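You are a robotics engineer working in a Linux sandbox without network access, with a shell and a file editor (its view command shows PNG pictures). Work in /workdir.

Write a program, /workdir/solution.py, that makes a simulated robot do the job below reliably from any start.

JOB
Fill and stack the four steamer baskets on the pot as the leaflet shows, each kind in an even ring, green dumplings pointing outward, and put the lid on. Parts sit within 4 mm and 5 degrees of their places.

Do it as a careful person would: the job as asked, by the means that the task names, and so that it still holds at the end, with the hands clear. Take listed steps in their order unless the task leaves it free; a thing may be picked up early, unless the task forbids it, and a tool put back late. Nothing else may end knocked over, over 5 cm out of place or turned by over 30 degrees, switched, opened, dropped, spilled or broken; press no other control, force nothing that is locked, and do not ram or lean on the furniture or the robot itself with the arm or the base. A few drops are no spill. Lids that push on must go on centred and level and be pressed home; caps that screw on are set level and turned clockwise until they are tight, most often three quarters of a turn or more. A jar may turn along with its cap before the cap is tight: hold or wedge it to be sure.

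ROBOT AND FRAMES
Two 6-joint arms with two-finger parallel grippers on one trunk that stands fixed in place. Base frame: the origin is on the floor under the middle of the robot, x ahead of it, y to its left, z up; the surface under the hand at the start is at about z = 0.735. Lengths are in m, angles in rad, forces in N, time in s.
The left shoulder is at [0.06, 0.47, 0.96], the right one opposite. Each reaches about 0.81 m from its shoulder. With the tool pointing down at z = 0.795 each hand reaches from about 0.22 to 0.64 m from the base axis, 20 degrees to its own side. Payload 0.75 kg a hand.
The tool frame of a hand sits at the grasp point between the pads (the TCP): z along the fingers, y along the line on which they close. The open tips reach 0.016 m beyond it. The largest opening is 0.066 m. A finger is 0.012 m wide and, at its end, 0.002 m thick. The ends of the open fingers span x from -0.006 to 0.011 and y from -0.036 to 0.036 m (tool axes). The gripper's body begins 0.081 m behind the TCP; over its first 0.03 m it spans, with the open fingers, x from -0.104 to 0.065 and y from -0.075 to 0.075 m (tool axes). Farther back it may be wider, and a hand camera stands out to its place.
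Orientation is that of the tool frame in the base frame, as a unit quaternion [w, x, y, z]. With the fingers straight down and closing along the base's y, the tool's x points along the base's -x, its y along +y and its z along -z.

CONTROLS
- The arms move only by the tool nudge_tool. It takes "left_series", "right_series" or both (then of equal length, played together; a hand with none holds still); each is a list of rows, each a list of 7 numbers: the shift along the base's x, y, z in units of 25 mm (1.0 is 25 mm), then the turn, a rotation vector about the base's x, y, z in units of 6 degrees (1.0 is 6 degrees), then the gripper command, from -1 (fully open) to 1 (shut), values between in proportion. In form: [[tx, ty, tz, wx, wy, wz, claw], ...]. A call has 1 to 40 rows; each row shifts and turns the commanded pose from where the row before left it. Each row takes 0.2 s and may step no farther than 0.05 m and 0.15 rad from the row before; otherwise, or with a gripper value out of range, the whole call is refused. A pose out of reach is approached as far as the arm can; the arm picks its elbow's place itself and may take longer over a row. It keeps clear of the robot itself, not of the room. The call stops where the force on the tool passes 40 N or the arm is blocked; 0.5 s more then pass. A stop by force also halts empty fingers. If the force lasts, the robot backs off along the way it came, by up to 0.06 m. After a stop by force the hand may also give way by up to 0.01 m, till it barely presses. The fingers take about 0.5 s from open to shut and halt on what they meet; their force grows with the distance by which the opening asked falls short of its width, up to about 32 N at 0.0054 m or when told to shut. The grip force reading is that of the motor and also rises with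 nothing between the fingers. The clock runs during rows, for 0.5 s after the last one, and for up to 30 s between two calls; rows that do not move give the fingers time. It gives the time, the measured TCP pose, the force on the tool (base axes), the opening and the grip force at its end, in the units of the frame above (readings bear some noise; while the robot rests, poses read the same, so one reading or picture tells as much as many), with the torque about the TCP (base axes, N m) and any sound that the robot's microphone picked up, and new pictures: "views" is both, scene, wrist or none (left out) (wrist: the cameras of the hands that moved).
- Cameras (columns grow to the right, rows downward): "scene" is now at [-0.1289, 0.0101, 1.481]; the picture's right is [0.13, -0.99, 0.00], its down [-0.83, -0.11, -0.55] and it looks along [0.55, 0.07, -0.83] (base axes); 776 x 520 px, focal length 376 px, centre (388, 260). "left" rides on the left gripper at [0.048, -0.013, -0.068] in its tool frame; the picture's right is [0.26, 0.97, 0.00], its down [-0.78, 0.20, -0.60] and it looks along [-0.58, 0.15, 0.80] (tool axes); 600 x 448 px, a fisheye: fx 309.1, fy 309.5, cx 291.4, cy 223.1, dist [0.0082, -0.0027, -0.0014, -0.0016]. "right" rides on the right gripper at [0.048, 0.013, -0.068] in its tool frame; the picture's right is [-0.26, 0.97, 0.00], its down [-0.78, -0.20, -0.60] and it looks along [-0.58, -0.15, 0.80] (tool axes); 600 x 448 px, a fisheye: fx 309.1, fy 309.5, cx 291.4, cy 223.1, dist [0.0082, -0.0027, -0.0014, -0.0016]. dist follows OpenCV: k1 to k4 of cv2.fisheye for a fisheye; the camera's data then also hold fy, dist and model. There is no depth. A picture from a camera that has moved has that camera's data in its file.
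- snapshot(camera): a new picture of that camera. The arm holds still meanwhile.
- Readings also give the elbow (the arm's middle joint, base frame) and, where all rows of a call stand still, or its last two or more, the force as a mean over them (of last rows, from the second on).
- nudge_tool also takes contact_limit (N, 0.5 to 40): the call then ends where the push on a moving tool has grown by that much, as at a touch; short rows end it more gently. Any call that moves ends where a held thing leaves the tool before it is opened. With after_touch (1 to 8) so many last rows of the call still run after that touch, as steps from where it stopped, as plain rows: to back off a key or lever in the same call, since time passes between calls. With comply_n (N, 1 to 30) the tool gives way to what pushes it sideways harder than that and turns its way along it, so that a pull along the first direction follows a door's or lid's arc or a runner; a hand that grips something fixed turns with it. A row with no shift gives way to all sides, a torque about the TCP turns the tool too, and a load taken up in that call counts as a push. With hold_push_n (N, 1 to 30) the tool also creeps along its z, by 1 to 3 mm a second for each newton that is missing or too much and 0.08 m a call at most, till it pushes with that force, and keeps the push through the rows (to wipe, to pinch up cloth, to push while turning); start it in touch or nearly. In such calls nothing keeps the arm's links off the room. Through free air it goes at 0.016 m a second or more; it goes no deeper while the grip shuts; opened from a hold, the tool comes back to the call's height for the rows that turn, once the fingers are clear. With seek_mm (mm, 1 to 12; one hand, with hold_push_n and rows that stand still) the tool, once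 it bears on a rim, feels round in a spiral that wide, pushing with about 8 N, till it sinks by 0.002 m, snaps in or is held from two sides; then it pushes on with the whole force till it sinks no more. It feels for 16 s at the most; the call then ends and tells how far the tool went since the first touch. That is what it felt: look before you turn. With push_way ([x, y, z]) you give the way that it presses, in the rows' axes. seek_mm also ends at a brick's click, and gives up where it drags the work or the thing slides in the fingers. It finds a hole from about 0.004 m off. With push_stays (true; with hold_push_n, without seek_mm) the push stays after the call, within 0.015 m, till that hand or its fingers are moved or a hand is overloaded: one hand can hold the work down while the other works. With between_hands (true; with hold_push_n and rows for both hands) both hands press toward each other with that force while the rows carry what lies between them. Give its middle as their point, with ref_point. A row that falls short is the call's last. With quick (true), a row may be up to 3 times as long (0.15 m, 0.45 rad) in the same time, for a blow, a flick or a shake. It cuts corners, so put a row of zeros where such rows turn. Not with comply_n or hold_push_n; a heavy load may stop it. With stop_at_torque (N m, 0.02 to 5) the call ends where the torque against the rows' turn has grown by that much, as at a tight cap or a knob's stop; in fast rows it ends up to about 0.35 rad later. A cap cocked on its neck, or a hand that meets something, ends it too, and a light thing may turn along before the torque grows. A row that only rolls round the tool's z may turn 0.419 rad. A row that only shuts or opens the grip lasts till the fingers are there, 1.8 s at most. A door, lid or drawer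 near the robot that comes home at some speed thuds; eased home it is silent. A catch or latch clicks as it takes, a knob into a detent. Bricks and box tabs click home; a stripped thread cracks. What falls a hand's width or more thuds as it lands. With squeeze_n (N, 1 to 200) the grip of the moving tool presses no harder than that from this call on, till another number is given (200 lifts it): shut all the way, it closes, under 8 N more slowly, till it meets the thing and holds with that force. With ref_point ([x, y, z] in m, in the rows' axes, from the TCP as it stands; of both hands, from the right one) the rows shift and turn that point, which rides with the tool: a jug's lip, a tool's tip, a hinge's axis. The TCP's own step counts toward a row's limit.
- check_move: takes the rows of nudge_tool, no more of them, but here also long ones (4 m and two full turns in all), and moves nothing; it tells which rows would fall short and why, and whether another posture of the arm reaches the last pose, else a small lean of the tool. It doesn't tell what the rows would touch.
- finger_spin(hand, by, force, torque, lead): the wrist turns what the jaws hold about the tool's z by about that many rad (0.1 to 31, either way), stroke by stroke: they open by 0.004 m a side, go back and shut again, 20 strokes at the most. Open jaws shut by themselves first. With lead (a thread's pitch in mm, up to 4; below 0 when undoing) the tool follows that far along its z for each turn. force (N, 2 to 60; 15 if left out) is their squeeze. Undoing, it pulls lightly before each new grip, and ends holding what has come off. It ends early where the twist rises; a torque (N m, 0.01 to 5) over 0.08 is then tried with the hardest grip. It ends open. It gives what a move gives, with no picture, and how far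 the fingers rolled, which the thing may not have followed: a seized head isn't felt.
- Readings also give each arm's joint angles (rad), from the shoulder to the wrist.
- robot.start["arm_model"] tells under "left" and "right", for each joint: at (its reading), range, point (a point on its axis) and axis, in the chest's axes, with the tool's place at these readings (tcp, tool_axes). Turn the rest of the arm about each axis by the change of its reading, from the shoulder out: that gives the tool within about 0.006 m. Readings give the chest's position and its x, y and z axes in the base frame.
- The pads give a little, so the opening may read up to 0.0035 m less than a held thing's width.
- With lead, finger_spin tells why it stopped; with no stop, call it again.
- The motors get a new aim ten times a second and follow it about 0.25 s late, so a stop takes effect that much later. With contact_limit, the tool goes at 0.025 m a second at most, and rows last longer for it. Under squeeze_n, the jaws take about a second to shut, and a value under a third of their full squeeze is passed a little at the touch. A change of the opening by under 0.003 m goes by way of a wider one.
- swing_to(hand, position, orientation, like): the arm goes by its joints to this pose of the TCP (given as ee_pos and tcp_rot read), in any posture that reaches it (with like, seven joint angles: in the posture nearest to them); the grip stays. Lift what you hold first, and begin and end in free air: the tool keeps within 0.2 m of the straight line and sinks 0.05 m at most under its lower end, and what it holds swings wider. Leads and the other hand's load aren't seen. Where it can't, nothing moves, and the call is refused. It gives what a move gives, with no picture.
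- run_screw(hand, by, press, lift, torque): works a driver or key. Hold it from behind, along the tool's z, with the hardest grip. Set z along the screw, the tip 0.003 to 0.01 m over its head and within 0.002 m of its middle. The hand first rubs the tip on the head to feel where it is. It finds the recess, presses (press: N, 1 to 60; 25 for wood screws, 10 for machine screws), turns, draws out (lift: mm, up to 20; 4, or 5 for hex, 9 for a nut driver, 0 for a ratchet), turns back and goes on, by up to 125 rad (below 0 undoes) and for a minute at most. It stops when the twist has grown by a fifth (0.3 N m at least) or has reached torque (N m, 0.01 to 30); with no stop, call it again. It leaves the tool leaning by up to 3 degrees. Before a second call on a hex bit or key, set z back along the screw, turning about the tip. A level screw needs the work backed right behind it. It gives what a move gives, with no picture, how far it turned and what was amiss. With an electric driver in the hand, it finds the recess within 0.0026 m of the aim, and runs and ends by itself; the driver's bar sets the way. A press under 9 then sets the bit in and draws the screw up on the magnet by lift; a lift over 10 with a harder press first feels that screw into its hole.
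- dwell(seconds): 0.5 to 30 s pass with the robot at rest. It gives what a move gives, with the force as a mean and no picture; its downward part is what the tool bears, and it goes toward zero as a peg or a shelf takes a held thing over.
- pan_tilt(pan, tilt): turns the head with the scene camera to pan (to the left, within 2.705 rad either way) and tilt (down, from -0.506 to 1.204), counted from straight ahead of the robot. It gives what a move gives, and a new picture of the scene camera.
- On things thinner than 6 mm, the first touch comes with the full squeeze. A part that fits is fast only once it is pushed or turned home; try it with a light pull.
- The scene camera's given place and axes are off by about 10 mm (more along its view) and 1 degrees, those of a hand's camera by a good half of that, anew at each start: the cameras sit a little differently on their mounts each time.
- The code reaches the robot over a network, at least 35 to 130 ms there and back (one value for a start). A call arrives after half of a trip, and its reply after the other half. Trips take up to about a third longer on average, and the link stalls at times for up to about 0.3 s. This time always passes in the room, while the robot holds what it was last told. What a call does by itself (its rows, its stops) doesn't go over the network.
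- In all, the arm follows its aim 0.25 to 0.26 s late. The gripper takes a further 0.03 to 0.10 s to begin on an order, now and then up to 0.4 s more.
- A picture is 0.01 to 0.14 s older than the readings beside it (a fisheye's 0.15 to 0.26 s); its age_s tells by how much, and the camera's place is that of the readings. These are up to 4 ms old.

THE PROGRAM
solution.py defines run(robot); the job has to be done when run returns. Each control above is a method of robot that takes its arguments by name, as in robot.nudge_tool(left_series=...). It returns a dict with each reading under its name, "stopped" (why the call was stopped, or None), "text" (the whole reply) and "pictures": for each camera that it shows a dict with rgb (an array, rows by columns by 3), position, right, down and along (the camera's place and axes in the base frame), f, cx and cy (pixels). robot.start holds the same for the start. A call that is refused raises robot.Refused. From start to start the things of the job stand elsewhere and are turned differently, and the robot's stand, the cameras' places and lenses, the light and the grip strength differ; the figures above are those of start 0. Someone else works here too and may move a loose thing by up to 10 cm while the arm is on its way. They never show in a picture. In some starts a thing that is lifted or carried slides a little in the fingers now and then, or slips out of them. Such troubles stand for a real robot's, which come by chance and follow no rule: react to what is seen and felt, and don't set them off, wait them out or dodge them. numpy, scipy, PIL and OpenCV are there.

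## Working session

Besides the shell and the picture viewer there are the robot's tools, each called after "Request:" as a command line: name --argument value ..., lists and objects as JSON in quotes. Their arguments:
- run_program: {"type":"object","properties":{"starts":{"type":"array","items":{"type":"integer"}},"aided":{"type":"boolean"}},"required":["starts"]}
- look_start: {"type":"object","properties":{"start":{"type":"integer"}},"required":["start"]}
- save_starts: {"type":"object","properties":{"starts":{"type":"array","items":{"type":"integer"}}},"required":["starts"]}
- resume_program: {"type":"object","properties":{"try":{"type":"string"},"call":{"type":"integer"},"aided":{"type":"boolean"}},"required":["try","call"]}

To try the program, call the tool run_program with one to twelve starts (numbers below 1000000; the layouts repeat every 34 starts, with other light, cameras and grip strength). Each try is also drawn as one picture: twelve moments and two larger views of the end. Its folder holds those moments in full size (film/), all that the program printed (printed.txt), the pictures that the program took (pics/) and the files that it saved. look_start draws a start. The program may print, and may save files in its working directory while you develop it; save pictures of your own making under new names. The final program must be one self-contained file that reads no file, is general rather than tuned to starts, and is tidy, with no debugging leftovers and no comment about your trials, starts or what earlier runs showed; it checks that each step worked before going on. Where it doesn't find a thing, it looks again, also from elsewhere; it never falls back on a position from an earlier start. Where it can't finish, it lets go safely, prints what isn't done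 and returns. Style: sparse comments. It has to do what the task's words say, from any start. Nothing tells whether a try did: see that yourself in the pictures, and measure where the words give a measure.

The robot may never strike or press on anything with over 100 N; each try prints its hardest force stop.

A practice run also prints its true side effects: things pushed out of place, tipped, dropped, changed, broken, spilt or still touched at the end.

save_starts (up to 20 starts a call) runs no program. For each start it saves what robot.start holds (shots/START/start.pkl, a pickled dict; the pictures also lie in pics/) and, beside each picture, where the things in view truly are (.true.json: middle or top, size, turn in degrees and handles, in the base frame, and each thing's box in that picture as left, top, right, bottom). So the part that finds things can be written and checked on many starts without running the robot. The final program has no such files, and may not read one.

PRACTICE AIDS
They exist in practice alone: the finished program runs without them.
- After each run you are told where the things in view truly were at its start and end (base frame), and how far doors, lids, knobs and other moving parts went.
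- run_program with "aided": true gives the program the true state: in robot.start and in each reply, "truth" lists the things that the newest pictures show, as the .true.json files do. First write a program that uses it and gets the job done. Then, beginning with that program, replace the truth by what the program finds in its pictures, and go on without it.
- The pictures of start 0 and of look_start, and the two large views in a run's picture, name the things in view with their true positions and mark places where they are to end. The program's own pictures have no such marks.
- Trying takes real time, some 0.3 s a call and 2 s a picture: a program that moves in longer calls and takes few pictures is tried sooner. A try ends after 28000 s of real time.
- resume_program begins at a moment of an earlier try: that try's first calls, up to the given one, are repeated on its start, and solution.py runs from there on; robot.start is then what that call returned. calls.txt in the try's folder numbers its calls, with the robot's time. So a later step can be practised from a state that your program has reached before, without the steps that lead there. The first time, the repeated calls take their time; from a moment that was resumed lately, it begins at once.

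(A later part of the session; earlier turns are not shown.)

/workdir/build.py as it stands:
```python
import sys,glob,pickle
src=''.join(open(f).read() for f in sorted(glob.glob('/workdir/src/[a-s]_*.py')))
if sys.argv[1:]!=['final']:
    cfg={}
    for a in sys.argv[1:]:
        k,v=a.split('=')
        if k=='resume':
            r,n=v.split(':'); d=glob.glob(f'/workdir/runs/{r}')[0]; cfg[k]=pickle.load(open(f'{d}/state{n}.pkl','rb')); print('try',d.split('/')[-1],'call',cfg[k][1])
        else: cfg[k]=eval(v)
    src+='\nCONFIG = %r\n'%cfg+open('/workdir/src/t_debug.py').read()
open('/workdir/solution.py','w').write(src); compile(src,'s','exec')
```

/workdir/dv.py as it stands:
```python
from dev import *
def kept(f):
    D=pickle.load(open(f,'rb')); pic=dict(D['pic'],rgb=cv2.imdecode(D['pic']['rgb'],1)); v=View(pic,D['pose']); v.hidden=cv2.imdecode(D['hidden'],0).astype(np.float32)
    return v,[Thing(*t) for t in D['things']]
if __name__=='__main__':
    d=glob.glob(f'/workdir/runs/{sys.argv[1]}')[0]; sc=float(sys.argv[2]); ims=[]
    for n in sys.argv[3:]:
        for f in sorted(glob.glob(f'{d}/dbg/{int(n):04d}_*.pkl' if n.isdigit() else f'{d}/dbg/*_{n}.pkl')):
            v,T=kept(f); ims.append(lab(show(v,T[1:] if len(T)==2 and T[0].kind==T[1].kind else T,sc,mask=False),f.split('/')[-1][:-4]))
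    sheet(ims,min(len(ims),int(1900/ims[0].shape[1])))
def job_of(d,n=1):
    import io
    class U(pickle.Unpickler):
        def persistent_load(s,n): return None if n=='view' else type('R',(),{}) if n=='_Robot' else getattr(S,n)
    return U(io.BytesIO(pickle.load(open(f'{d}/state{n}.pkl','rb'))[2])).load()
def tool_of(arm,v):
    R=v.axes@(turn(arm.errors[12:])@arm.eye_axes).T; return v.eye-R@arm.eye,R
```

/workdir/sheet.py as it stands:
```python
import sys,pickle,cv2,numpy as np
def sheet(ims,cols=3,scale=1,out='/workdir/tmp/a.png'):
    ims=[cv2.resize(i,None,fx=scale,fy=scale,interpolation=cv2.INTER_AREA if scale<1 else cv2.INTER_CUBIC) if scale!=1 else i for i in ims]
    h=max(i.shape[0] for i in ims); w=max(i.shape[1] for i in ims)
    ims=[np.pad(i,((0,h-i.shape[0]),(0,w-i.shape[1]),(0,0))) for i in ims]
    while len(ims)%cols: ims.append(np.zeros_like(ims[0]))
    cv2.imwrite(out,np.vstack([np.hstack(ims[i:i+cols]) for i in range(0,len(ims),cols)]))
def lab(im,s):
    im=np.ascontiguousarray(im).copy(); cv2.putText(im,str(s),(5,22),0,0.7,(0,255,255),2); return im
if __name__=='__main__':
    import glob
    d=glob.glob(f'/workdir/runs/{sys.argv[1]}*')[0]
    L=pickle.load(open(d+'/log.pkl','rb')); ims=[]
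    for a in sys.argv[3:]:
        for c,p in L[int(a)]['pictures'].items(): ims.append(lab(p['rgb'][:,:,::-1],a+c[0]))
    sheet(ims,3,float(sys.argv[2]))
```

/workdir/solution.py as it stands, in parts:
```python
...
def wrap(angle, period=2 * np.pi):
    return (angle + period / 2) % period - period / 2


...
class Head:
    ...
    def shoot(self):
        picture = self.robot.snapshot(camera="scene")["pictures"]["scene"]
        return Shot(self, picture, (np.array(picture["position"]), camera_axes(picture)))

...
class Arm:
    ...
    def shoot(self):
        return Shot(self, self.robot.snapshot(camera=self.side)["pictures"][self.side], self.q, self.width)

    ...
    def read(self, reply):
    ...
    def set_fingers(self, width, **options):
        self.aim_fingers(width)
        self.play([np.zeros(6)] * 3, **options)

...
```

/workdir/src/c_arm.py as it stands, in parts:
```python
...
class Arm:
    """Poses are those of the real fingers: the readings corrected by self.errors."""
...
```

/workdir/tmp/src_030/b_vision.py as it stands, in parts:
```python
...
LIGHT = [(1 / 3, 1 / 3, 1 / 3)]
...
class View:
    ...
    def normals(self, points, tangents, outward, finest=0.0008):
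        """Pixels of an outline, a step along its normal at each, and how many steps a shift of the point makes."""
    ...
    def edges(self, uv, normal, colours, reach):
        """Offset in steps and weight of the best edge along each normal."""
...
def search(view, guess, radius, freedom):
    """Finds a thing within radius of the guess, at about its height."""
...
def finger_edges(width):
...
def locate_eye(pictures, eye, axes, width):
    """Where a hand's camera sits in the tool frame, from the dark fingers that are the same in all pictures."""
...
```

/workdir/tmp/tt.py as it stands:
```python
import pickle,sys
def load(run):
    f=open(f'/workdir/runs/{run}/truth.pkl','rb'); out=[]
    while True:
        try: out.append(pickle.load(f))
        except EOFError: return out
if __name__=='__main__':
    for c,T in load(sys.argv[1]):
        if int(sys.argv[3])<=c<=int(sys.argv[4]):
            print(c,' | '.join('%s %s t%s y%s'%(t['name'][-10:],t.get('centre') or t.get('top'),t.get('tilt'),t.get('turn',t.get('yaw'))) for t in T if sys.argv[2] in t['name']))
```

Request:
run_program --starts '[1,32]' --aided true

```text
start 1: the program ran to its end; ended at 284 s after 252 calls; force stops 0; side effects: none; picture: runs/037_start1/film.png
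truly, at the start (base frame, m): steamer pot middle [0.542, 0.125, 0.784], turned -90.0 degrees; bamboo steamer basket middle [0.378, 0.487, 0.774], turned -90.0 degrees; frozen white bun middle [0.34, -0.035, 0.763], turned 0.0 degrees; frozen white bun middle [0.319, -0.127, 0.763], turned 4.0 degrees; frozen white bun middle [0.301, -0.195, 0.763], turned 24.0 degrees; bamboo steamer basket middle [0.378, 0.307, 0.774], turned -53.0 degrees; frozen yellow corn cone middle [0.597, -0.248, 0.764], turned -88.0 degrees; frozen yellow corn cone middle [0.42, -0.115, 0.764], turned -3.0 degrees; frozen yellow corn cone middle [0.42, -0.195, 0.764], turned -9.0 degrees; frozen yellow corn cone middle [0.42, -0.275, 0.764], turned -3.0 degrees; bamboo steamer basket middle [0.586, 0.583, 0.773], turned 30.0 degrees; frozen green dumpling middle [0.531, -0.054, 0.761], turned 158.0 degrees; frozen green dumpling middle [0.484, -0.132, 0.761], turned 149.0 degrees; frozen green dumpling middle [0.502, -0.276, 0.761], turned -170.0 degrees; frozen green dumpling middle [0.339, -0.29, 0.761], turned 115.0 degrees; bamboo steamer basket middle [0.556, 0.307, 0.774], turned 21.0 degrees
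truly, at the end (base frame, m): steamer pot middle [0.542, 0.125, 0.784], turned -90.0 degrees; bamboo steamer basket middle [0.378, 0.487, 0.774], turned -90.0 degrees; frozen white bun middle [0.34, -0.035, 0.763], turned 0.0 degrees; frozen white bun middle [0.319, -0.127, 0.763], turned 4.0 degrees; frozen white bun middle [0.301, -0.195, 0.763], turned 24.0 degrees; bamboo steamer basket middle [0.378, 0.307, 0.774], turned -53.0 degrees; frozen yellow corn cone middle [0.597, -0.248, 0.764], turned -88.0 degrees; frozen yellow corn cone middle [0.42, -0.115, 0.764], turned -3.0 degrees; frozen yellow corn cone middle [0.42, -0.195, 0.764], turned -9.0 degrees; frozen yellow corn cone middle [0.42, -0.275, 0.764], turned -3.0 degrees; bamboo steamer basket middle [0.586, 0.583, 0.773], turned 30.0 degrees; frozen green dumpling middle [0.531, -0.054, 0.761], turned 158.0 degrees; frozen green dumpling middle [0.484, -0.132, 0.761], turned 149.0 degrees; frozen green dumpling middle [0.502, -0.276, 0.761], turned -170.0 degrees; frozen green dumpling middle [0.339, -0.29, 0.761], turned 115.0 degrees; bamboo steamer basket middle [0.556, 0.307, 0.774], turned 21.0 degrees

start 32: the program ran to its end; ended at 299 s after 252 calls; force stops 0; side effects: none; picture: runs/037_start32/film.png
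truly, at the start (base frame, m): steamer pot middle [0.542, 0.125, 0.784], turned -90.0 degrees; bamboo steamer basket middle [0.378, 0.487, 0.774], turned -90.0 degrees; frozen white bun middle [0.34, -0.035, 0.763], turned 0.0 degrees; frozen white bun middle [0.296, -0.12, 0.763], turned 147.0 degrees; frozen white bun middle [0.34, -0.195, 0.763], turned -5.0 degrees; bamboo steamer basket middle [0.378, 0.307, 0.774], turned -53.0 degrees; frozen yellow corn cone middle [0.606, -0.142, 0.764], turned 175.0 degrees; frozen yellow corn cone middle [0.42, -0.115, 0.764], turned -3.0 degrees; frozen yellow corn cone middle [0.42, -0.195, 0.764], turned -9.0 degrees; frozen yellow corn cone middle [0.42, -0.275, 0.764], turned -3.0 degrees; bamboo steamer basket middle [0.629, 0.546, 0.774], turned -124.0 degrees; frozen green dumpling middle [0.431, -0.013, 0.761], turned -42.0 degrees; frozen green dumpling middle [0.527, -0.25, 0.761], turned 5.0 degrees; frozen green dumpling middle [0.492, -0.117, 0.761], turned 166.0 degrees; frozen green dumpling middle [0.611, -0.304, 0.761], turned -103.0 degrees; bamboo steamer basket middle [0.556, 0.307, 0.774], turned 21.0 degrees
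truly, at the end (base frame, m): steamer pot middle [0.542, 0.125, 0.784], turned -90.0 degrees; bamboo steamer basket middle [0.378, 0.487, 0.774], turned -90.0 degrees; frozen white bun middle [0.34, -0.035, 0.763], turned 0.0 degrees; frozen white bun middle [0.296, -0.12, 0.763], turned 147.0 degrees; frozen white bun middle [0.34, -0.195, 0.763], turned -5.0 degrees; bamboo steamer basket middle [0.378, 0.307, 0.774], turned -53.0 degrees; frozen yellow corn cone middle [0.606, -0.142, 0.764], turned 175.0 degrees; frozen yellow corn cone middle [0.42, -0.115, 0.764], turned -3.0 degrees; frozen yellow corn cone middle [0.42, -0.195, 0.764], turned -9.0 degrees; frozen yellow corn cone middle [0.42, -0.275, 0.764], turned -3.0 degrees; bamboo steamer basket middle [0.629, 0.546, 0.774], turned -124.0 degrees; frozen green dumpling middle [0.431, -0.013, 0.761], turned -42.0 degrees; frozen green dumpling middle [0.527, -0.25, 0.761], turned 5.0 degrees; frozen green dumpling middle [0.492, -0.117, 0.761], turned 166.0 degrees; frozen green dumpling middle [0.611, -0.304, 0.761], turned -103.0 degrees; bamboo steamer basket middle [0.556, 0.307, 0.774], turned 21.0 degrees
```

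```bash
cd /workdir; python3 - <<'E'
import pickle,glob,numpy as np
for d in sorted(glob.glob('runs/037_*')):
    log,st=pickle.load(open(d+'/lat.pkl','rb')); print(d)
    for k in range(0,6*14,6): print('  '.join('%.2f>%.2f(%.1f)'%(l[1]*1e3,l[2]*1e3,l[4]) for l in log[k:k+6]))
    print(sorted({round(l[2]*1e3,2) for l in log if l[2]<0.04}))
    for tag in('wide','small','close','open'): print(tag,np.percentile([(l[2]-l[1])*1e3 for l in log if l[0]==tag],[0,10,50,90,100]).round(2))
E
```

```text
runs/037_start1
43.09>43.00(1.4)  45.24>44.80(1.1)  38.80>38.80(1.6)  52.58>52.80(1.4)  46.09>45.80(1.2)  38.43>38.80(1.2)
43.48>43.70(1.2)  45.16>44.80(1.1)  38.73>38.80(1.5)  52.11>51.80(1.4)  46.39>46.90(1.3)  38.52>38.80(1.2)
43.43>43.70(1.4)  45.59>45.80(1.4)  38.74>38.80(1.4)  52.96>52.80(1.5)  46.28>46.90(1.3)  38.65>38.80(1.4)
43.70>43.70(1.6)  45.29>45.10(1.4)  38.00>38.10(1.4)  52.97>52.80(1.4)  46.30>45.80(1.3)  38.31>38.10(1.4)
43.89>44.10(1.4)  45.59>45.80(1.2)  38.47>38.10(1.5)  52.77>52.80(1.4)  46.03>45.80(1.3)  38.71>38.80(1.2)
43.37>43.00(1.2)  45.09>44.80(1.2)  38.66>38.80(1.2)  52.93>52.80(1.4)  46.21>45.80(1.4)  38.63>38.80(1.3)
43.30>43.00(1.4)  45.74>45.80(1.2)  38.72>38.80(1.2)  52.22>51.80(1.4)  46.83>46.90(1.4)  38.66>38.80(1.3)
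43.68>43.70(1.4)  45.82>45.80(1.2)  38.43>38.80(1.4)  52.76>52.80(1.4)  46.88>46.90(1.2)  38.10>37.80(1.4)
43.85>43.70(1.2)  45.39>45.80(1.2)  38.48>38.80(1.4)  52.15>51.80(1.4)  46.70>46.50(1.4)  38.29>38.80(1.1)
43.87>43.70(1.4)  45.28>45.80(1.7)  38.56>38.80(1.4)  52.40>52.80(1.2)  46.61>46.50(1.4)  38.20>37.80(1.3)
43.18>42.70(1.5)  45.75>45.80(1.1)  38.75>38.80(1.4)  52.57>52.80(1.4)  46.92>46.50(1.2)  38.21>37.80(1.4)
43.85>43.70(1.2)  45.17>44.80(1.6)  38.96>38.80(1.3)  52.62>52.80(1.2)  46.61>46.90(1.2)  38.97>38.80(1.5)
43.79>43.70(1.5)  45.79>45.80(1.1)  38.05>37.80(1.4)  52.37>52.80(1.3)  46.08>45.80(1.2)  38.19>37.80(1.4)
43.21>42.70(1.3)  45.86>45.80(1.2)  38.13>37.80(1.4)  52.30>52.80(1.3)  46.49>46.50(1.4)  38.85>38.80(1.3)
[37.8, 38.1, 38.5, 38.8, 39.2]
wide [-0.51 -0.47 -0.08  0.3   0.62]
small [-0.54 -0.38 -0.05  0.37  0.52]
close [-0.62 -0.43 -0.05  0.34  0.62]
open [-0.42 -0.32  0.03  0.33  0.5 ]
runs/037_start32
43.09>43.00(1.4)  45.24>45.00(1.2)  38.80>39.00(1.6)  52.58>53.00(1.3)  46.09>46.00(1.4)  38.43>38.00(1.4)
43.48>43.00(1.4)  45.16>44.80(1.2)  38.73>38.80(1.6)  52.11>52.00(1.3)  46.39>46.80(1.4)  38.52>38.80(1.4)
43.43>43.80(1.4)  45.59>45.80(1.2)  38.74>38.80(1.6)  52.96>52.80(1.3)  46.28>45.80(1.4)  38.65>38.80(1.4)
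43.70>43.80(1.6)  45.29>44.80(1.7)  38.00>37.80(1.6)  52.97>52.80(1.7)  46.30>45.80(1.2)  38.31>38.80(1.4)
43.89>43.80(1.6)  45.59>45.80(1.2)  38.47>38.80(1.5)  52.77>52.80(1.6)  46.03>45.80(1.4)  38.71>38.80(1.4)
43.37>43.80(1.4)  45.09>44.80(1.2)  38.66>38.80(1.5)  52.93>52.80(1.6)  46.21>45.80(1.2)  38.63>38.80(1.4)
43.30>42.80(1.4)  45.74>45.80(1.2)  38.72>38.80(1.5)  52.22>52.00(1.6)  46.83>46.80(1.2)  38.66>38.80(1.4)
43.68>43.80(1.4)  45.82>45.80(1.2)  38.43>38.80(1.5)  52.76>52.80(1.6)  46.88>46.80(1.4)  38.10>37.80(1.2)
43.85>43.80(1.6)  45.39>45.80(1.2)  38.48>38.80(1.5)  52.15>52.00(1.6)  46.70>46.80(1.6)  38.29>37.80(1.2)
43.87>43.80(1.6)  45.28>44.80(1.2)  38.56>38.80(1.3)  52.40>52.00(1.6)  46.61>46.80(1.4)  38.20>37.80(1.4)
43.18>42.80(1.5)  45.75>45.80(1.3)  38.75>38.80(1.3)  52.57>52.80(1.5)  46.92>46.80(1.5)  38.21>37.80(1.4)
43.85>43.80(1.5)  45.17>44.80(1.3)  38.96>38.80(1.3)  52.62>52.80(1.5)  46.61>46.80(1.5)  38.97>38.80(1.4)
43.79>43.80(1.5)  45.79>46.00(1.3)  38.05>38.00(1.2)  52.37>52.00(1.2)  46.08>46.00(1.2)  38.19>38.00(1.4)
43.21>43.00(1.3)  45.86>46.00(1.2)  38.13>38.00(1.5)  52.30>52.00(1.4)  46.49>46.00(1.2)  38.85>39.00(1.2)
[37.8, 38.0, 38.2, 38.4, 38.8, 39.0, 39.2]
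wide [-0.5  -0.39  0.02  0.4   0.53]
small [-0.49 -0.39 -0.04  0.22  0.52]
close [-0.59 -0.48 -0.09  0.41  0.58]
open [-0.56 -0.41 -0.12  0.46  0.63]
```

```bash
cd /workdir; cat > tmp/lat.py <<'E'
import sys; sys.path.insert(0,'/workdir')
from dev import *
for d in sorted(glob.glob('runs/037_*')):
    log,st=pickle.load(open(d+'/lat.pkl','rb')); arm=Arm(types.SimpleNamespace(start=st),'right'); print(d)
    P=[l for l in log if l[5]]
    ref=[l for l in P if l[0]=='close'][0]
    eye,axes,q=locate_eye([ref[5]],arm.eye,arm.eye_axes,ref[2]); print(q)
    def meas(l):
        v=View(l[5],(eye,axes)); w=l[2]
        for reach in (4,2,2):
            pts,tan,out=finger_edges(w); uv,n,g=v.normals(pts,tan,out,0); off,wt,_=v.edges(uv,n,-np.array(LIGHT),reach)
            a=g[:,1]*np.sign(pts[:,1])/2; ok=wt>0.5
            w+=np.median((off/a)[ok&(np.abs(a)>500)])
        return w*1e3
    for k in range(0,len(P),3): print('  '.join('%.2f r%.1f c%.2f'%(l[1]*1e3,l[2]*1e3,meas(l)) for l in P[k:k+3]))
E
python3 tmp/lat.py
```

```text
runs/037_start1
1.0
45.24 r44.8 c44.67  38.80 r38.8 c38.82  38.43 r38.8 c38.82
45.16 r44.8 c44.66  38.73 r38.8 c38.82  38.52 r38.8 c38.82
45.59 r45.8 c45.55  38.74 r38.8 c38.74  38.65 r38.8 c38.75
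45.29 r45.1 c44.84  38.00 r38.1 c38.04  38.31 r38.1 c38.04
45.59 r45.8 c45.78  38.47 r38.1 c38.04  38.71 r38.8 c39.01
45.09 r44.8 c44.66  38.66 r38.8 c38.84  38.63 r38.8 c38.85
45.74 r45.8 c45.63  38.72 r38.8 c38.84  38.66 r38.8 c38.85
45.82 r45.8 c45.60  38.43 r38.8 c38.81  38.10 r37.8 c37.84
45.39 r45.8 c45.54  38.48 r38.8 c38.73  38.29 r38.8 c38.74
45.28 r45.8 c45.53  38.56 r38.8 c38.74  38.20 r37.8 c37.75
45.75 r45.8 c45.54  38.75 r38.8 c38.72  38.21 r37.8 c37.76
45.17 r44.8 c44.84  38.96 r38.8 c38.80  38.97 r38.8 c38.80
runs/037_start32
1.0
45.24 r45.0 c44.83  38.80 r39.0 c39.01  38.43 r38.0 c38.04
45.16 r44.8 c44.67  38.73 r38.8 c38.85  38.52 r38.8 c38.85
45.59 r45.8 c45.63  38.74 r38.8 c38.83  38.65 r38.8 c38.83
45.29 r44.8 c44.62  38.00 r37.8 c37.83  38.31 r38.8 c38.78
45.59 r45.8 c45.61  38.47 r38.8 c38.78  38.71 r38.8 c38.79
45.09 r44.8 c44.66  38.66 r38.8 c38.84  38.63 r38.8 c38.84
45.74 r45.8 c45.65  38.72 r38.8 c38.82  38.66 r38.8 c38.84
45.82 r45.8 c45.66  38.43 r38.8 c38.84  38.10 r37.8 c37.89
45.39 r45.8 c45.66  38.48 r38.8 c38.88  38.29 r37.8 c37.92
45.28 r44.8 c44.74  38.56 r38.8 c38.92  38.20 r37.8 c37.94
45.75 r45.8 c45.72  38.75 r38.8 c38.91  38.21 r37.8 c37.95
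45.17 r44.8 c44.74  38.96 r38.8 c38.89  38.97 r38.8 c38.91
```

```bash
cd /workdir; cat > tmp/exp_lat2.py <<'E'

def experiment(job):
    arm=job.right; rng=np.random.default_rng(3); log=[]
    def bisect():
        low,high=arm.width-0.00024,arm.width+0.00024
        for cell in (0.005,0.010,0.005):
            mid=(low+high)/2; arm.set_fingers(mid+cell+0.0005)
            low,high=(mid,high) if arm.width<arm.opening else (low,mid)
        return (low+high)/2
    def note(tag,b=False):
        w=arm.width; ask=arm.opening; pic=arm.shoot().picture; log.append((tag,ask,w,pic,bisect() if b else None))
    arm.set_fingers(0.044,squeeze_n=200); note('0')
    for k in range(6):
        for tag,d,cap in (('+2',2,200),('-2',-2,200),('+.5',.5,200),('-.5',-.5,200),('cap2-5',-5,2),('cap2+5',5,2),('cap12-5',-5,12)):
            if abs(arm.width-0.044)>0.003: arm.set_fingers(0.044,squeeze_n=200)
            a=arm.opening; arm.set_fingers(arm.opening+d/1000+rng.uniform(-2e-4,2e-4),squeeze_n=cap); note(tag,tag=='+2')
    pickle.dump((log,job.robot.start),open('lat.pkl','wb'))
E
python3 build.py exp=1; cat tmp/exp_lat2.py >> solution.py; python3 -c "compile(open('solution.py').read(),'s','exec')"
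cat > tmp/lat.py <<'E'
import sys; sys.path.insert(0,'/workdir')
from dev import *
for d in sorted(glob.glob('runs/038_*')):
    log,st=pickle.load(open(d+'/lat.pkl','rb')); arm=Arm(types.SimpleNamespace(start=st),'right'); print(d)
    eye,axes,q=locate_eye([log[0][3]],arm.eye,arm.eye_axes,0.044)
    def meas(l):
        v=View(l[3],(eye,axes)); w=l[2]
        for reach in (4,2,2):
            pts,tan,out=finger_edges(w); uv,n,g=v.normals(pts,tan,out,0); off,wt,_=v.edges(uv,n,-np.array(LIGHT),reach)
            a=g[:,1]*np.sign(pts[:,1])/2; ok=wt>0.5
            w+=np.median((off/a)[ok&(np.abs(a)>500)])
        return 44+(w*1e3-44)/0.97
    W=[meas(l) for l in log]; by={}
    for l,a,b in zip(log[1:],W,W[1:]):
        by.setdefault(l[0],[]).append('%.2f>%.2f(%+.2f)%s'%(l[1]*1e3,b,wrap(b-a,1),' b%.2f'%(l[4]*1e3) if l[4] else ''))
    for k,v in by.items(): print(k,' '.join(v))
E
```

```text
(no output)
```

Request:
run_program --starts '[1]' --aided true

```text
start 1: the program ran to its end; ended at 115 s after 127 calls; force stops 0; side effects: none; picture: runs/038_start1/film.png
truly, at the start (base frame, m): steamer pot middle [0.542, 0.125, 0.784], turned -90.0 degrees; bamboo steamer basket middle [0.378, 0.487, 0.774], turned -90.0 degrees; frozen white bun middle [0.34, -0.035, 0.763], turned 0.0 degrees; frozen white bun middle [0.319, -0.127, 0.763], turned 4.0 degrees; frozen white bun middle [0.301, -0.195, 0.763], turned 24.0 degrees; bamboo steamer basket middle [0.378, 0.307, 0.774], turned -53.0 degrees; frozen yellow corn cone middle [0.597, -0.248, 0.764], turned -88.0 degrees; frozen yellow corn cone middle [0.42, -0.115, 0.764], turned -3.0 degrees; frozen yellow corn cone middle [0.42, -0.195, 0.764], turned -9.0 degrees; frozen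 yellow corn cone middle [0.42, -0.275, 0.764], turned -3.0 degrees; bamboo steamer basket middle [0.586, 0.583, 0.773], turned 30.0 degrees; frozen green dumpling middle [0.531, -0.054, 0.761], turned 158.0 degrees; frozen green dumpling middle [0.484, -0.132, 0.761], turned 149.0 degrees; frozen green dumpling middle [0.502, -0.276, 0.761], turned -170.0 degrees; frozen green dumpling middle [0.339, -0.29, 0.761], turned 115.0 degrees; bamboo steamer basket middle [0.556, 0.307, 0.774], turned 21.0 degrees
truly, at the end (base frame, m): steamer pot middle [0.542, 0.125, 0.784], turned -90.0 degrees; bamboo steamer basket middle [0.378, 0.487, 0.774], turned -90.0 degrees; frozen white bun middle [0.34, -0.035, 0.763], turned 0.0 degrees; frozen white bun middle [0.319, -0.127, 0.763], turned 4.0 degrees; frozen white bun middle [0.301, -0.195, 0.763], turned 24.0 degrees; bamboo steamer basket middle [0.378, 0.307, 0.774], turned -53.0 degrees; frozen yellow corn cone middle [0.597, -0.248, 0.764], turned -88.0 degrees; frozen yellow corn cone middle [0.42, -0.115, 0.764], turned -3.0 degrees; frozen yellow corn cone middle [0.42, -0.195, 0.764], turned -9.0 degrees; frozen yellow corn cone middle [0.42, -0.275, 0.764], turned -3.0 degrees; bamboo steamer basket middle [0.586, 0.583, 0.773], turned 30.0 degrees; frozen green dumpling middle [0.531, -0.054, 0.761], turned 158.0 degrees; frozen green dumpling middle [0.484, -0.132, 0.761], turned 149.0 degrees; frozen green dumpling middle [0.502, -0.276, 0.761], turned -170.0 degrees; frozen green dumpling middle [0.339, -0.29, 0.761], turned 115.0 degrees; bamboo steamer basket middle [0.556, 0.307, 0.774], turned 21.0 degrees
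```

```bash
cd /workdir; python3 tmp/lat.py
```

```text
runs/038_start1
+2 45.83>45.87(-0.14) b45.83 45.86>46.21(+0.50) b46.17 46.10>45.79(+0.03) b45.77 46.19>46.01(-0.22) b46.01 45.81>45.66(+0.03) b45.65 46.05>45.74(+0.07) b45.71
-2 41.89>41.74(-0.14) 42.09>42.26(+0.05) 42.18>42.68(-0.11) 41.92>42.10(+0.09) 42.08>42.45(-0.21) 41.92>41.65(-0.09)
+.5 42.52>41.75(+0.01) 42.44>42.26(-0.00) 42.60>42.67(-0.01) 42.34>42.11(+0.01) 42.53>42.44(-0.01) 42.52>41.64(-0.01)
-.5 42.05>41.75(+0.01) 41.90>42.26(+0.00) 42.16>42.68(+0.01) 42.00>42.11(-0.00) 41.87>42.43(-0.01) 42.10>41.66(+0.01)
cap2-5 36.89>37.74(-0.01) 36.90>36.31(+0.05) 37.23>37.67(-0.01) 37.04>36.53(+0.42) 36.93>37.24(-0.19) 36.99>37.64(-0.02)
cap2+5 48.97>48.78(+0.04) 48.97>49.36(+0.05) 48.92>48.70(+0.02) 48.99>48.59(+0.06) 49.17>49.31(+0.07) 49.13>48.68(+0.04)
cap12-5 38.99>43.71(-0.07) 39.03>38.77(+0.41) 38.80>43.24(-0.46) 39.11>39.63(+0.03) 38.88>38.67(+0.36) 39.06>38.77(+0.09)
```

```bash
cd /workdir; cat > tmp/cn5.py <<'E'
import sys,re,glob,numpy as np
for d in sorted(glob.glob('/workdir/runs/'+sys.argv[1]+'_*')):
    L=open(d+'/trace.txt').read().split('\n'); out=[]
    for i,l in enumerate(L):
        m=re.search(r'take (\w) cone\((\S+) (\S+) (\S+)',l)
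        if not m: continue
        mv=[x for x in L[i-3:i] if ' mv ' in x][-1]; g=re.search(r'to (\S+) (\S+) (\S+) err\[(\S+) (\S+) (\S+)\]',mv); z0=float(g[3])+float(g[6])-float(m[4])
        j=i+1; z=[]
        while '-> width' not in L[j] and 'EXC' not in L[j]:
            s=re.search(r'sq ask (\S+) w (\S+) f (\S+) z (\S+)',L[j]); j+=1
            if s: z.append(float(s[4])-float(m[4]))
        out.append('%s%.1f%+.1f%+.1f'%(m[1],z0,z[0]-z0,z[-1]-z0))
    print(d.split('_')[-1],' '.join(out))
E
python3 tmp/cn5.py 034; cat tmp/ed.py
```

```text
start1 r20.5-0.1-0.6 l18.1+0.2+0.2 r19.5+0.5+0.5 l19.2+2.1+0.2 r20.0+0.4+0.4 l19.0-0.1+0.7 r20.6+0.8+1.9
start11 r18.7+0.6+1.3 l18.3+0.1+0.1 r18.6+0.2+0.1 l17.8+0.1+0.8 r21.8+3.6+3.6 l18.1+0.0+0.0 r19.2+2.5+2.5 l18.0+0.4+0.5
start16 
start20 r20.0+0.7+0.8 l19.7+0.2+0.2 r18.5+1.2+1.7 l19.7-0.1+0.6 r18.8+1.7+1.2 l20.2+3.5+0.6 r20.0+0.0+0.0 r21.4+1.8+0.1 l19.6+0.2+0.2
start24 r21.5+0.9+1.8 l17.7+0.0+0.1 r19.4+0.5+1.7 l19.4+1.0+0.2 r19.2+0.3+0.5 l18.2+0.0+0.1 r19.4+0.1+0.8 l22.2+2.8-1.1
start27 r18.9+0.8+0.9 l19.6+1.7-0.3 r18.6+1.9+1.9 l19.3+1.2+0.6 r19.1+2.0+1.4 r20.4+2.0+0.3 l18.6-0.2-0.2 r20.0+1.9+2.4 r18.7+0.0+0.0 l18.6-0.1+0.7
start29 r19.4+0.1+0.6 l20.1-1.2-1.0 r19.8+0.2+0.3 l21.5+0.7-0.2 r18.8+0.0-0.1 r19.9+0.4+1.0 l18.4+0.1+1.9 r19.0+0.4+0.5 l20.8-1.6-1.6
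start3 r19.2+0.4+1.4 l20.1+0.4+0.8 r19.5+0.5+1.5 l21.9+0.8+1.8 r20.7+0.5+0.6 l19.5+0.9+1.8 r19.9+2.1+0.3 l19.7+0.6+2.2 l19.9+1.0+1.6
start32 r18.5+0.5+0.6 l20.7+2.1+0.4 r19.8+1.5+1.5 r21.4+1.3+1.2 r20.3+1.2+1.2 r18.5+0.5+2.6 l18.9-0.0-0.1 l18.7+0.8+1.0 r18.1+0.2+0.0 l21.2+0.2-0.5 r19.0-0.7-0.6 l20.8-0.1-0.6
start4 r19.4+0.2+0.2 l18.6+1.2+0.9 r20.5+0.0+0.0 l20.0-1.2+1.1 r19.0-0.1+0.1 l20.3-1.5-1.5 r19.3-0.4-0.1 l18.7+0.0+1.6
start6 r19.8+0.3+1.4 r20.6+0.3+1.4 r19.4+0.3+0.4 l18.6+1.1+0.1 r20.2+0.3+1.4
start9 l18.0-0.3-0.3 r19.4+0.5+2.5 l20.9+0.7+0.6 r19.3+0.6+1.1 l19.2+0.3+0.6 r20.0+0.2+1.1 l18.4+1.5+0.8
def sub(f,a,b,n=1):
    f={'A':'src/c_arm.py','J':'src/f_job.py','E':'src/e_room.py','V':'src/b_vision.py','T':'src/t_debug.py','C':'src/d_calibrate.py','G':'src/a_geom.py'}.get(f,f)
    s=open(f).read(); assert s.count(a)>=1,(f,a); assert n==0 or s.count(a)==1,('many',f,a); open(f,'w').write(s.replace(a,b))
```

```bash
cd /workdir; for s in 3 27 29; do echo == $s; cut -c1-150 runs/034_start$s/printed.txt; done; grep -n -B9 -A1 "has slid" runs/034_start3/trace.txt | grep -v "EXC\|^--" | cut -c1-150 | grep -v "mv l" | head -40
```

```text
== 3
move_vessel: something is in the left hand's way
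add_piece: the cone has left the left hand
move_vessel: the basket has slid in the fingers
move_vessel: the basket has slid in the fingers
move_vessel: the basket has slid in the fingers
move_vessel: the basket has slid in the fingers
DONE 1703
== 27
add_piece: the cone isn't where it was
add_piece: the cone isn't where it was
move_vessel: the basket has slid in the fingers
add_piece: the left arm was stopped in row 4 (left hand): the held thing left the tool; the commanded pose is now the measured one
add_piece: the right arm was stopped in row 5 (right hand): the held thing left the tool; the commanded pose is now the measured one
DONE 1819
== 29
add_piece: something is in the left hand's way
add_piece: the cone isn't where it was
move_vessel: the basket has slid in the fingers
move_vessel: the left arm was stopped in row 1 (left hand): the held thing left the tool; the commanded pose is now the measured one
add_piece: the right arm was stopped in row 6 (right hand): the held thing left the tool; the commanded pose is now the measured one
DONE 1719
616-   986 c667     fit v667 basket q0.81 s0.59 d[-0.4 0.3 0.1] t0.3
618-   990 c670     take l basket(599.9 539.2 801.6 y18.7 t0.4)
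619-   991 c671       -> width 6.7 force 33.7
621-   994 c673     check_hold l v673
622-   994 c673       fit v673 basket q0.56 s0.09 d[-2.7 3.5 -0.9] t0.7
623-   994 c673       -> 2.7 76.0 2.2 rot[-0.1 -0.6 -4.6] was 0.5 76.0 -10.2
626-   994 c673 recover 
649-  1020 c691     fit v691 basket q0.81 s0.57 d[-0.6 -0.5 0.3] t0.1
651-  1026 c697     take l basket(599.1 541.0 801.6 y15.1 t0.2)
652-  1028 c698       -> width 6.7 force 33.2
654-  1030 c700     check_hold l v700
655-  1030 c700       fit v700 basket q0.56 s0.09 d[-2.2 3.4 -0.9] t0.5
656-  1030 c700       -> 3.0 76.0 4.4 rot[-0.1 -0.7 -4.4] was 0.3 76.0 -8.0
659-  1030 c700 recover 
682-  1053 c716     fit v716 basket q0.87 s0.55 d[-0.4 -0.1 0.5] t0.2
684-  1057 c719     take l basket(597.8 544.4 801.6 y15.1 t0.3)
685-  1059 c720       -> width 6.5 force 33.1
687-  1061 c722     check_hold l v722
688-  1061 c722       fit v722 basket q0.56 s0.09 d[-2.5 3.6 -1.0] t1.2
689-  1061 c722       -> 3.2 76.0 0.9 rot[-0.2 -0.2 -4.9] was 0.3 76.0 -10.6
692-  1061 c722 recover 
715-  1088 c741     fit v741 basket q0.87 s0.56 d[-0.7 -0.3 0.3] t0.1
717-  1091 c743     take l basket(595.2 544.8 801.5 y14.6 t0.1)
718-  1092 c744       -> width 6.5 force 33.1
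720-  1095 c746     check_hold l v746
721-  1095 c746       fit v746 basket q0.34 s0.10 d[-1.5 2.3 -1.2] t0.7
722-  1095 c746       -> 1.8 76.1 6.4 rot[0.0 -0.6 -5.4] was -0.5 76.0 -9.9
725-  1095 c746 recover 
```

```bash
cd /workdir; grep -v "sq ask" runs/034_start3/trace.txt | awk '$2>="c667" && $2<="c690" && length($2)==4' | cut -c1-150; python3 tmp/tt.py 034_start3 basket 669 675 | cut -c1-260; python3 dv.py 034_start3 1.4 673 746
```

```text
   986 c667     fit v667 basket q0.81 s0.59 d[-0.4 0.3 0.1] t0.3
   990 c670     mv l n2 to 536.4 497.4 792.1 err[0.2 0.2 0.2] rot0.2 F[1 -0 -0] w28.1 q4,5,6[0.0 1.0 -1.0] calls3 
   990 c670     take l basket(599.9 539.2 801.6 y18.7 t0.4)
   991 c671       -> width 6.7 force 33.7
   994 c672     mv l n2 to 536.4 497.4 832.1 err[-1.3 0.2 -3.3] rot0.6 F[0 -1 -5] w6.5 q4,5,6[0.0 1.1 -1.0] calls1 
   994 c673     check_hold l v673
   994 c673       fit v673 basket q0.56 s0.09 d[-2.7 3.5 -0.9] t0.7
   994 c673       -> 2.7 76.0 2.2 rot[-0.1 -0.6 -4.6] was 0.5 76.0 -10.2
   994 c673     EXC Mishap('the basket has slid in the fingers')
   994 c673   EXC Mishap('the basket has slid in the fingers')
   994 c673 recover 
   996 c675   mv l n1 to 535.3 497.5 879.2 err[0.8 1.0 -0.8] rot0.1 F[1 1 -3] w6.5 q4,5,6[0.0 1.2 -1.0] calls1 
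   997 c676   put_vessel 599.9 539.2 801.6 ..
   998 c677     mv l n1 to 532.2 504.6 844.5 err[-1.5 1.3 1.9] rot0.4 F[-0 1 2] w6.5 q4,5,6[0.0 1.1 -1.1] calls1 
   998 c678     check_hold l v678
   998 c678       fit v678 basket q0.74 s0.11 d[-0.3 0.8 0.3] t0.4
   998 c678       -> 3.5 76.0 2.0 rot[-0.1 -0.7 -5.1] was 0.5 76.0 -10.2
  1002 c681     mv l n2 to 532.3 504.3 813.2 err[0.3 0.2 0.7] rot0.4 F[-4 -0 -1] w6.5 q4,5,6[0.0 1.0 -1.1] calls3 
  1004 c682     mv l n1 to 532.3 504.3 803.2 err[0.5 -0.3 0.2] rot0.3 F[1 1 0] w6.5 q4,5,6[0.0 1.0 -1.1] calls1 
  1004 c682     let_go l 0.022
  1007 c684     mv l n1 to 532.3 504.3 849.2 err[2.2 1.4 1.0] rot0.4 F[2 0 -3] w22.6 q4,5,6[0.0 1.1 -1.1] calls1 
  1010 c685   mv l n1 to 330.0 510.0 1100.0 err[-0.9 -2.5 5.3] rot0.8 F[2 0 -2] w22.6 q4,5,6[0.0 1.7 -0.1] calls1 
  1010 c685 move_vessel basket(600.3 539.0 801.2 y15.1 t0.3) basket(378.4 307.7 917.8 y-93.0 t0.4) -1.623
  1010 c685   look_down_on basket(378.4 307.7 917.8 y-93.0 t0.4)
  1013 c686     mv l n1 to 361.1 317.7 1007.8 err[-0.7 1.6 -4.5] rot0.7 F[-4 2 -2] w66.0 q4,5,6[0.0 1.4 0.0] calls1 
  1013 c687     fit v687 basket q0.96 s0.73 d[0.6 0.4 0.1] t0.2
  1013 c687     -> basket(379.0 308.1 917.9 y-93.0 t0.2)
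  1013 c687   pick_vessel basket(600.3 539.0 801.2 y15.1 t0.3) 379.0 308.1 965.9 [-1.623]
  1013 c687     look_down_on basket(600.3 539.0 801.2 y15.1 t0.3)
  1016 c688       mv l n1 to 580.3 539.0 891.2 err[0.2 1.3 0.2] rot0.2 F[-7 -2 -1] w66.0 q4,5,6[0.0 1.4 -0.1] calls1 
  1016 c689       fit v689 basket q0.91 s0.72 d[-0.6 2.6 0.1] t0.2
  1016 c689       -> basket(599.7 541.5 801.3 y15.1 t0.2)
  1020 c690     mv l n1 to 533.7 504.0 841.5 err[0.4 -2.2 -2.8] rot0.4 F[6 0 -2] w28.1 q4,5,6[0.0 1.1 -1.0] calls1 
669 mer basket [0.364, 0.565, 0.774] t0 y123.0 | mer basket [0.372, 0.305, 0.842] t0 y-93.0 | mer basket [0.595, 0.536, 0.774] t0 y17.0 | mer basket [0.373, 0.305, 0.89] t0 y-93.0
670 mer basket [0.364, 0.565, 0.774] t0 y123.0 | mer basket [0.372, 0.305, 0.842] t0 y-93.0 | mer basket [0.595, 0.536, 0.774] t0 y17.0 | mer basket [0.373, 0.305, 0.89] t0 y-93.0
671 mer basket [0.364, 0.565, 0.774] t0 y123.0 | mer basket [0.372, 0.305, 0.842] t0 y-93.0 | mer basket [0.591, 0.541, 0.775] t0 y22.0 | mer basket [0.373, 0.305, 0.89] t0 y-93.0
672 mer basket [0.364, 0.565, 0.774] t0 y123.0 | mer basket [0.372, 0.305, 0.842] t0 y-93.0 | mer basket [0.589, 0.542, 0.811] t0 y23.0 | mer basket [0.373, 0.305, 0.89] t0 y-93.0
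673 mer basket [0.364, 0.565, 0.774] t0 y123.0 | mer basket [0.372, 0.305, 0.842] t0 y-93.0 | mer basket [0.589, 0.542, 0.811] t0 y23.0 | mer basket [0.373, 0.305, 0.89] t0 y-93.0
674 mer basket [0.364, 0.565, 0.774] t0 y123.0 | mer basket [0.372, 0.305, 0.842] t0 y-93.0 | mer basket [0.59, 0.542, 0.811] t0 y23.0 | mer basket [0.373, 0.305, 0.89] t0 y-93.0
675 mer basket [0.364, 0.565, 0.774] t0 y123.0 | mer basket [0.372, 0.305, 0.842] t0 y-93.0 | mer basket [0.59, 0.543, 0.86] t0 y23.0 | mer basket [0.373, 0.305, 0.89] t0 y-93.0
```

View /workdir/tmp/a.png

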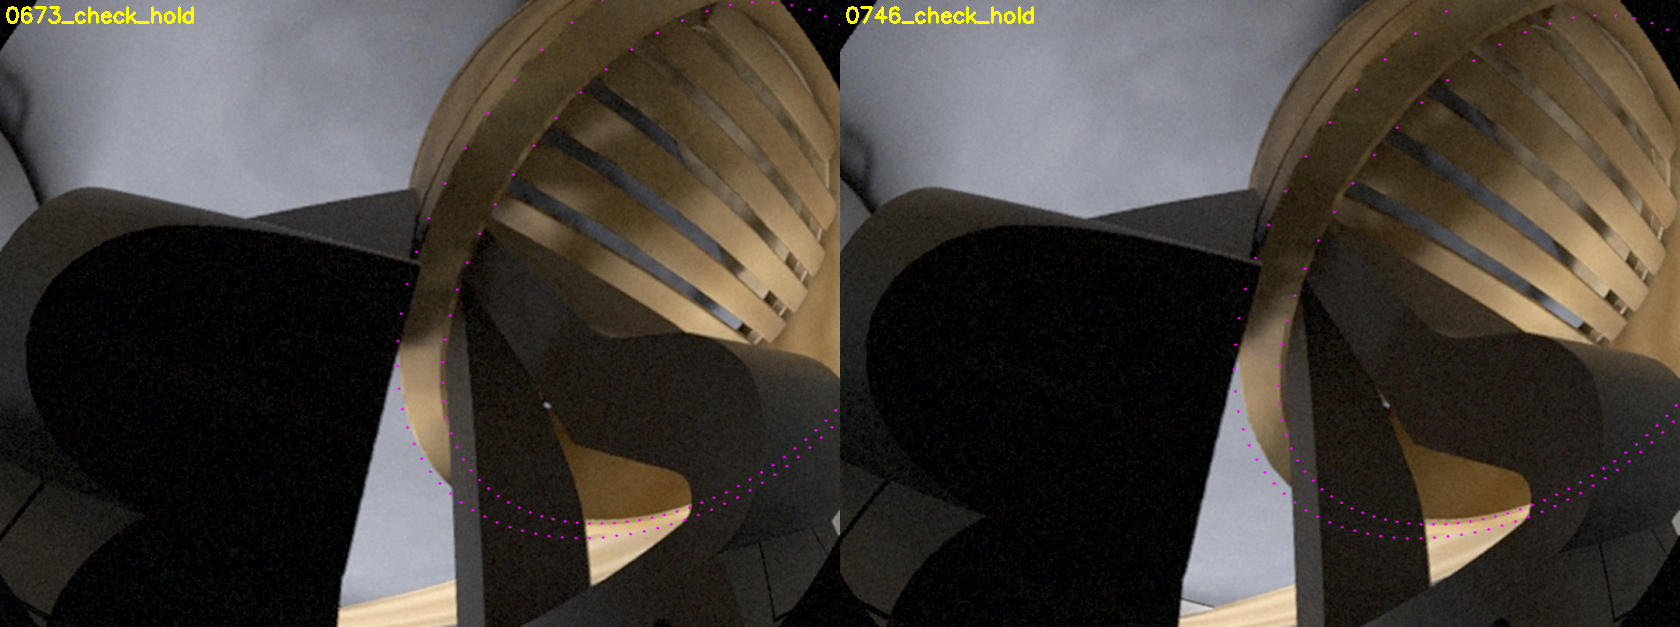

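```bash
cd /workdir; cat tmp/ch.py; grep -h -A0 "rot\[" runs/034_*/trace.txt | grep " 7[56]\.[0-9] " | sed 's/.*-> //' | awk '{gsub(/[][]|rot/," "); printf "%.0f/%.0f ", $6, $3-$10}' | fold -w 200
```

```text
import sys; sys.path.insert(0,'/workdir')
from dv import *
import time
for d in sorted(glob.glob('/workdir/runs/030_start*')):
    job=job_of(d,1); arm=job.left; out=[]
    for f in sorted(glob.glob(d+'/dbg/*check_hold.pkl')):
        v,T=kept(f)
        if T[0].kind in FOOD: continue
        arm.p,arm.R=tool_of(arm,v); arm.held=h0=T[0].seen_from(arm.p,arm.R); t=time.time(); ok=job.check_hold(arm,v)
        out.append('%s%s %s %s%s'%(f[-19:-15],T[0].kind[0],'ok' if ok else 'NO',((arm.held.p-h0.p)*1000).round().astype(int),' %.1fs'%(time.time()-t) if time.time()-t>0.3 else ''))
    print(d[-7:],' | '.join(out))
0/-0 -0/-0 -0/0 0/0 -1/0 -1/1 0/-0 0/-0 -0/0 0/0 0/-0 1/-0 1/0 1/0 2/0 2/1 -5/-0 -5/-0 -2/-0 -2/-0 -0/-1 -1/-0 -0/0 -0/0 -7/-0 -7/-0 -1/-0 -1/-0 -3/-0 -1/1 0/0 -1/1 2/0 0/0 1/-0 1/-0 1/-1 1/-0 1/-0 1/
-1 -1/0 -1/-0 0/53 -2/8 -2/9 -3/0 -4/1 -0/-0 0/-0 1/-0 1/-0 -0/0 0/0 -0/-0 -1/-0 1/36 -7/1 -6/1 3/-1 2/6 0/0 0/-0 0/-0 0/0 -1/0 -0/0 -5/12 -5/12 -4/12 -5/12 -5/12 -6/12 -5/16 -6/16 -5/2 -4/2 -5/1 -5/1
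 0/-1 -10/-3 -10/-3 -2/0 -13/-11 2/-0 2/-1 6/-1 6/-1 -0/-5 -1/-6 -0/0 -0/-0 0/1 0/1 -1/0 -0/1 2/-1 1/-0 2/-0 2/0 -1/0 -1/1 0/0 1/0 -0/55 0/-0 -0/0 0/-0 0/0 -1/1 -0/1 
```

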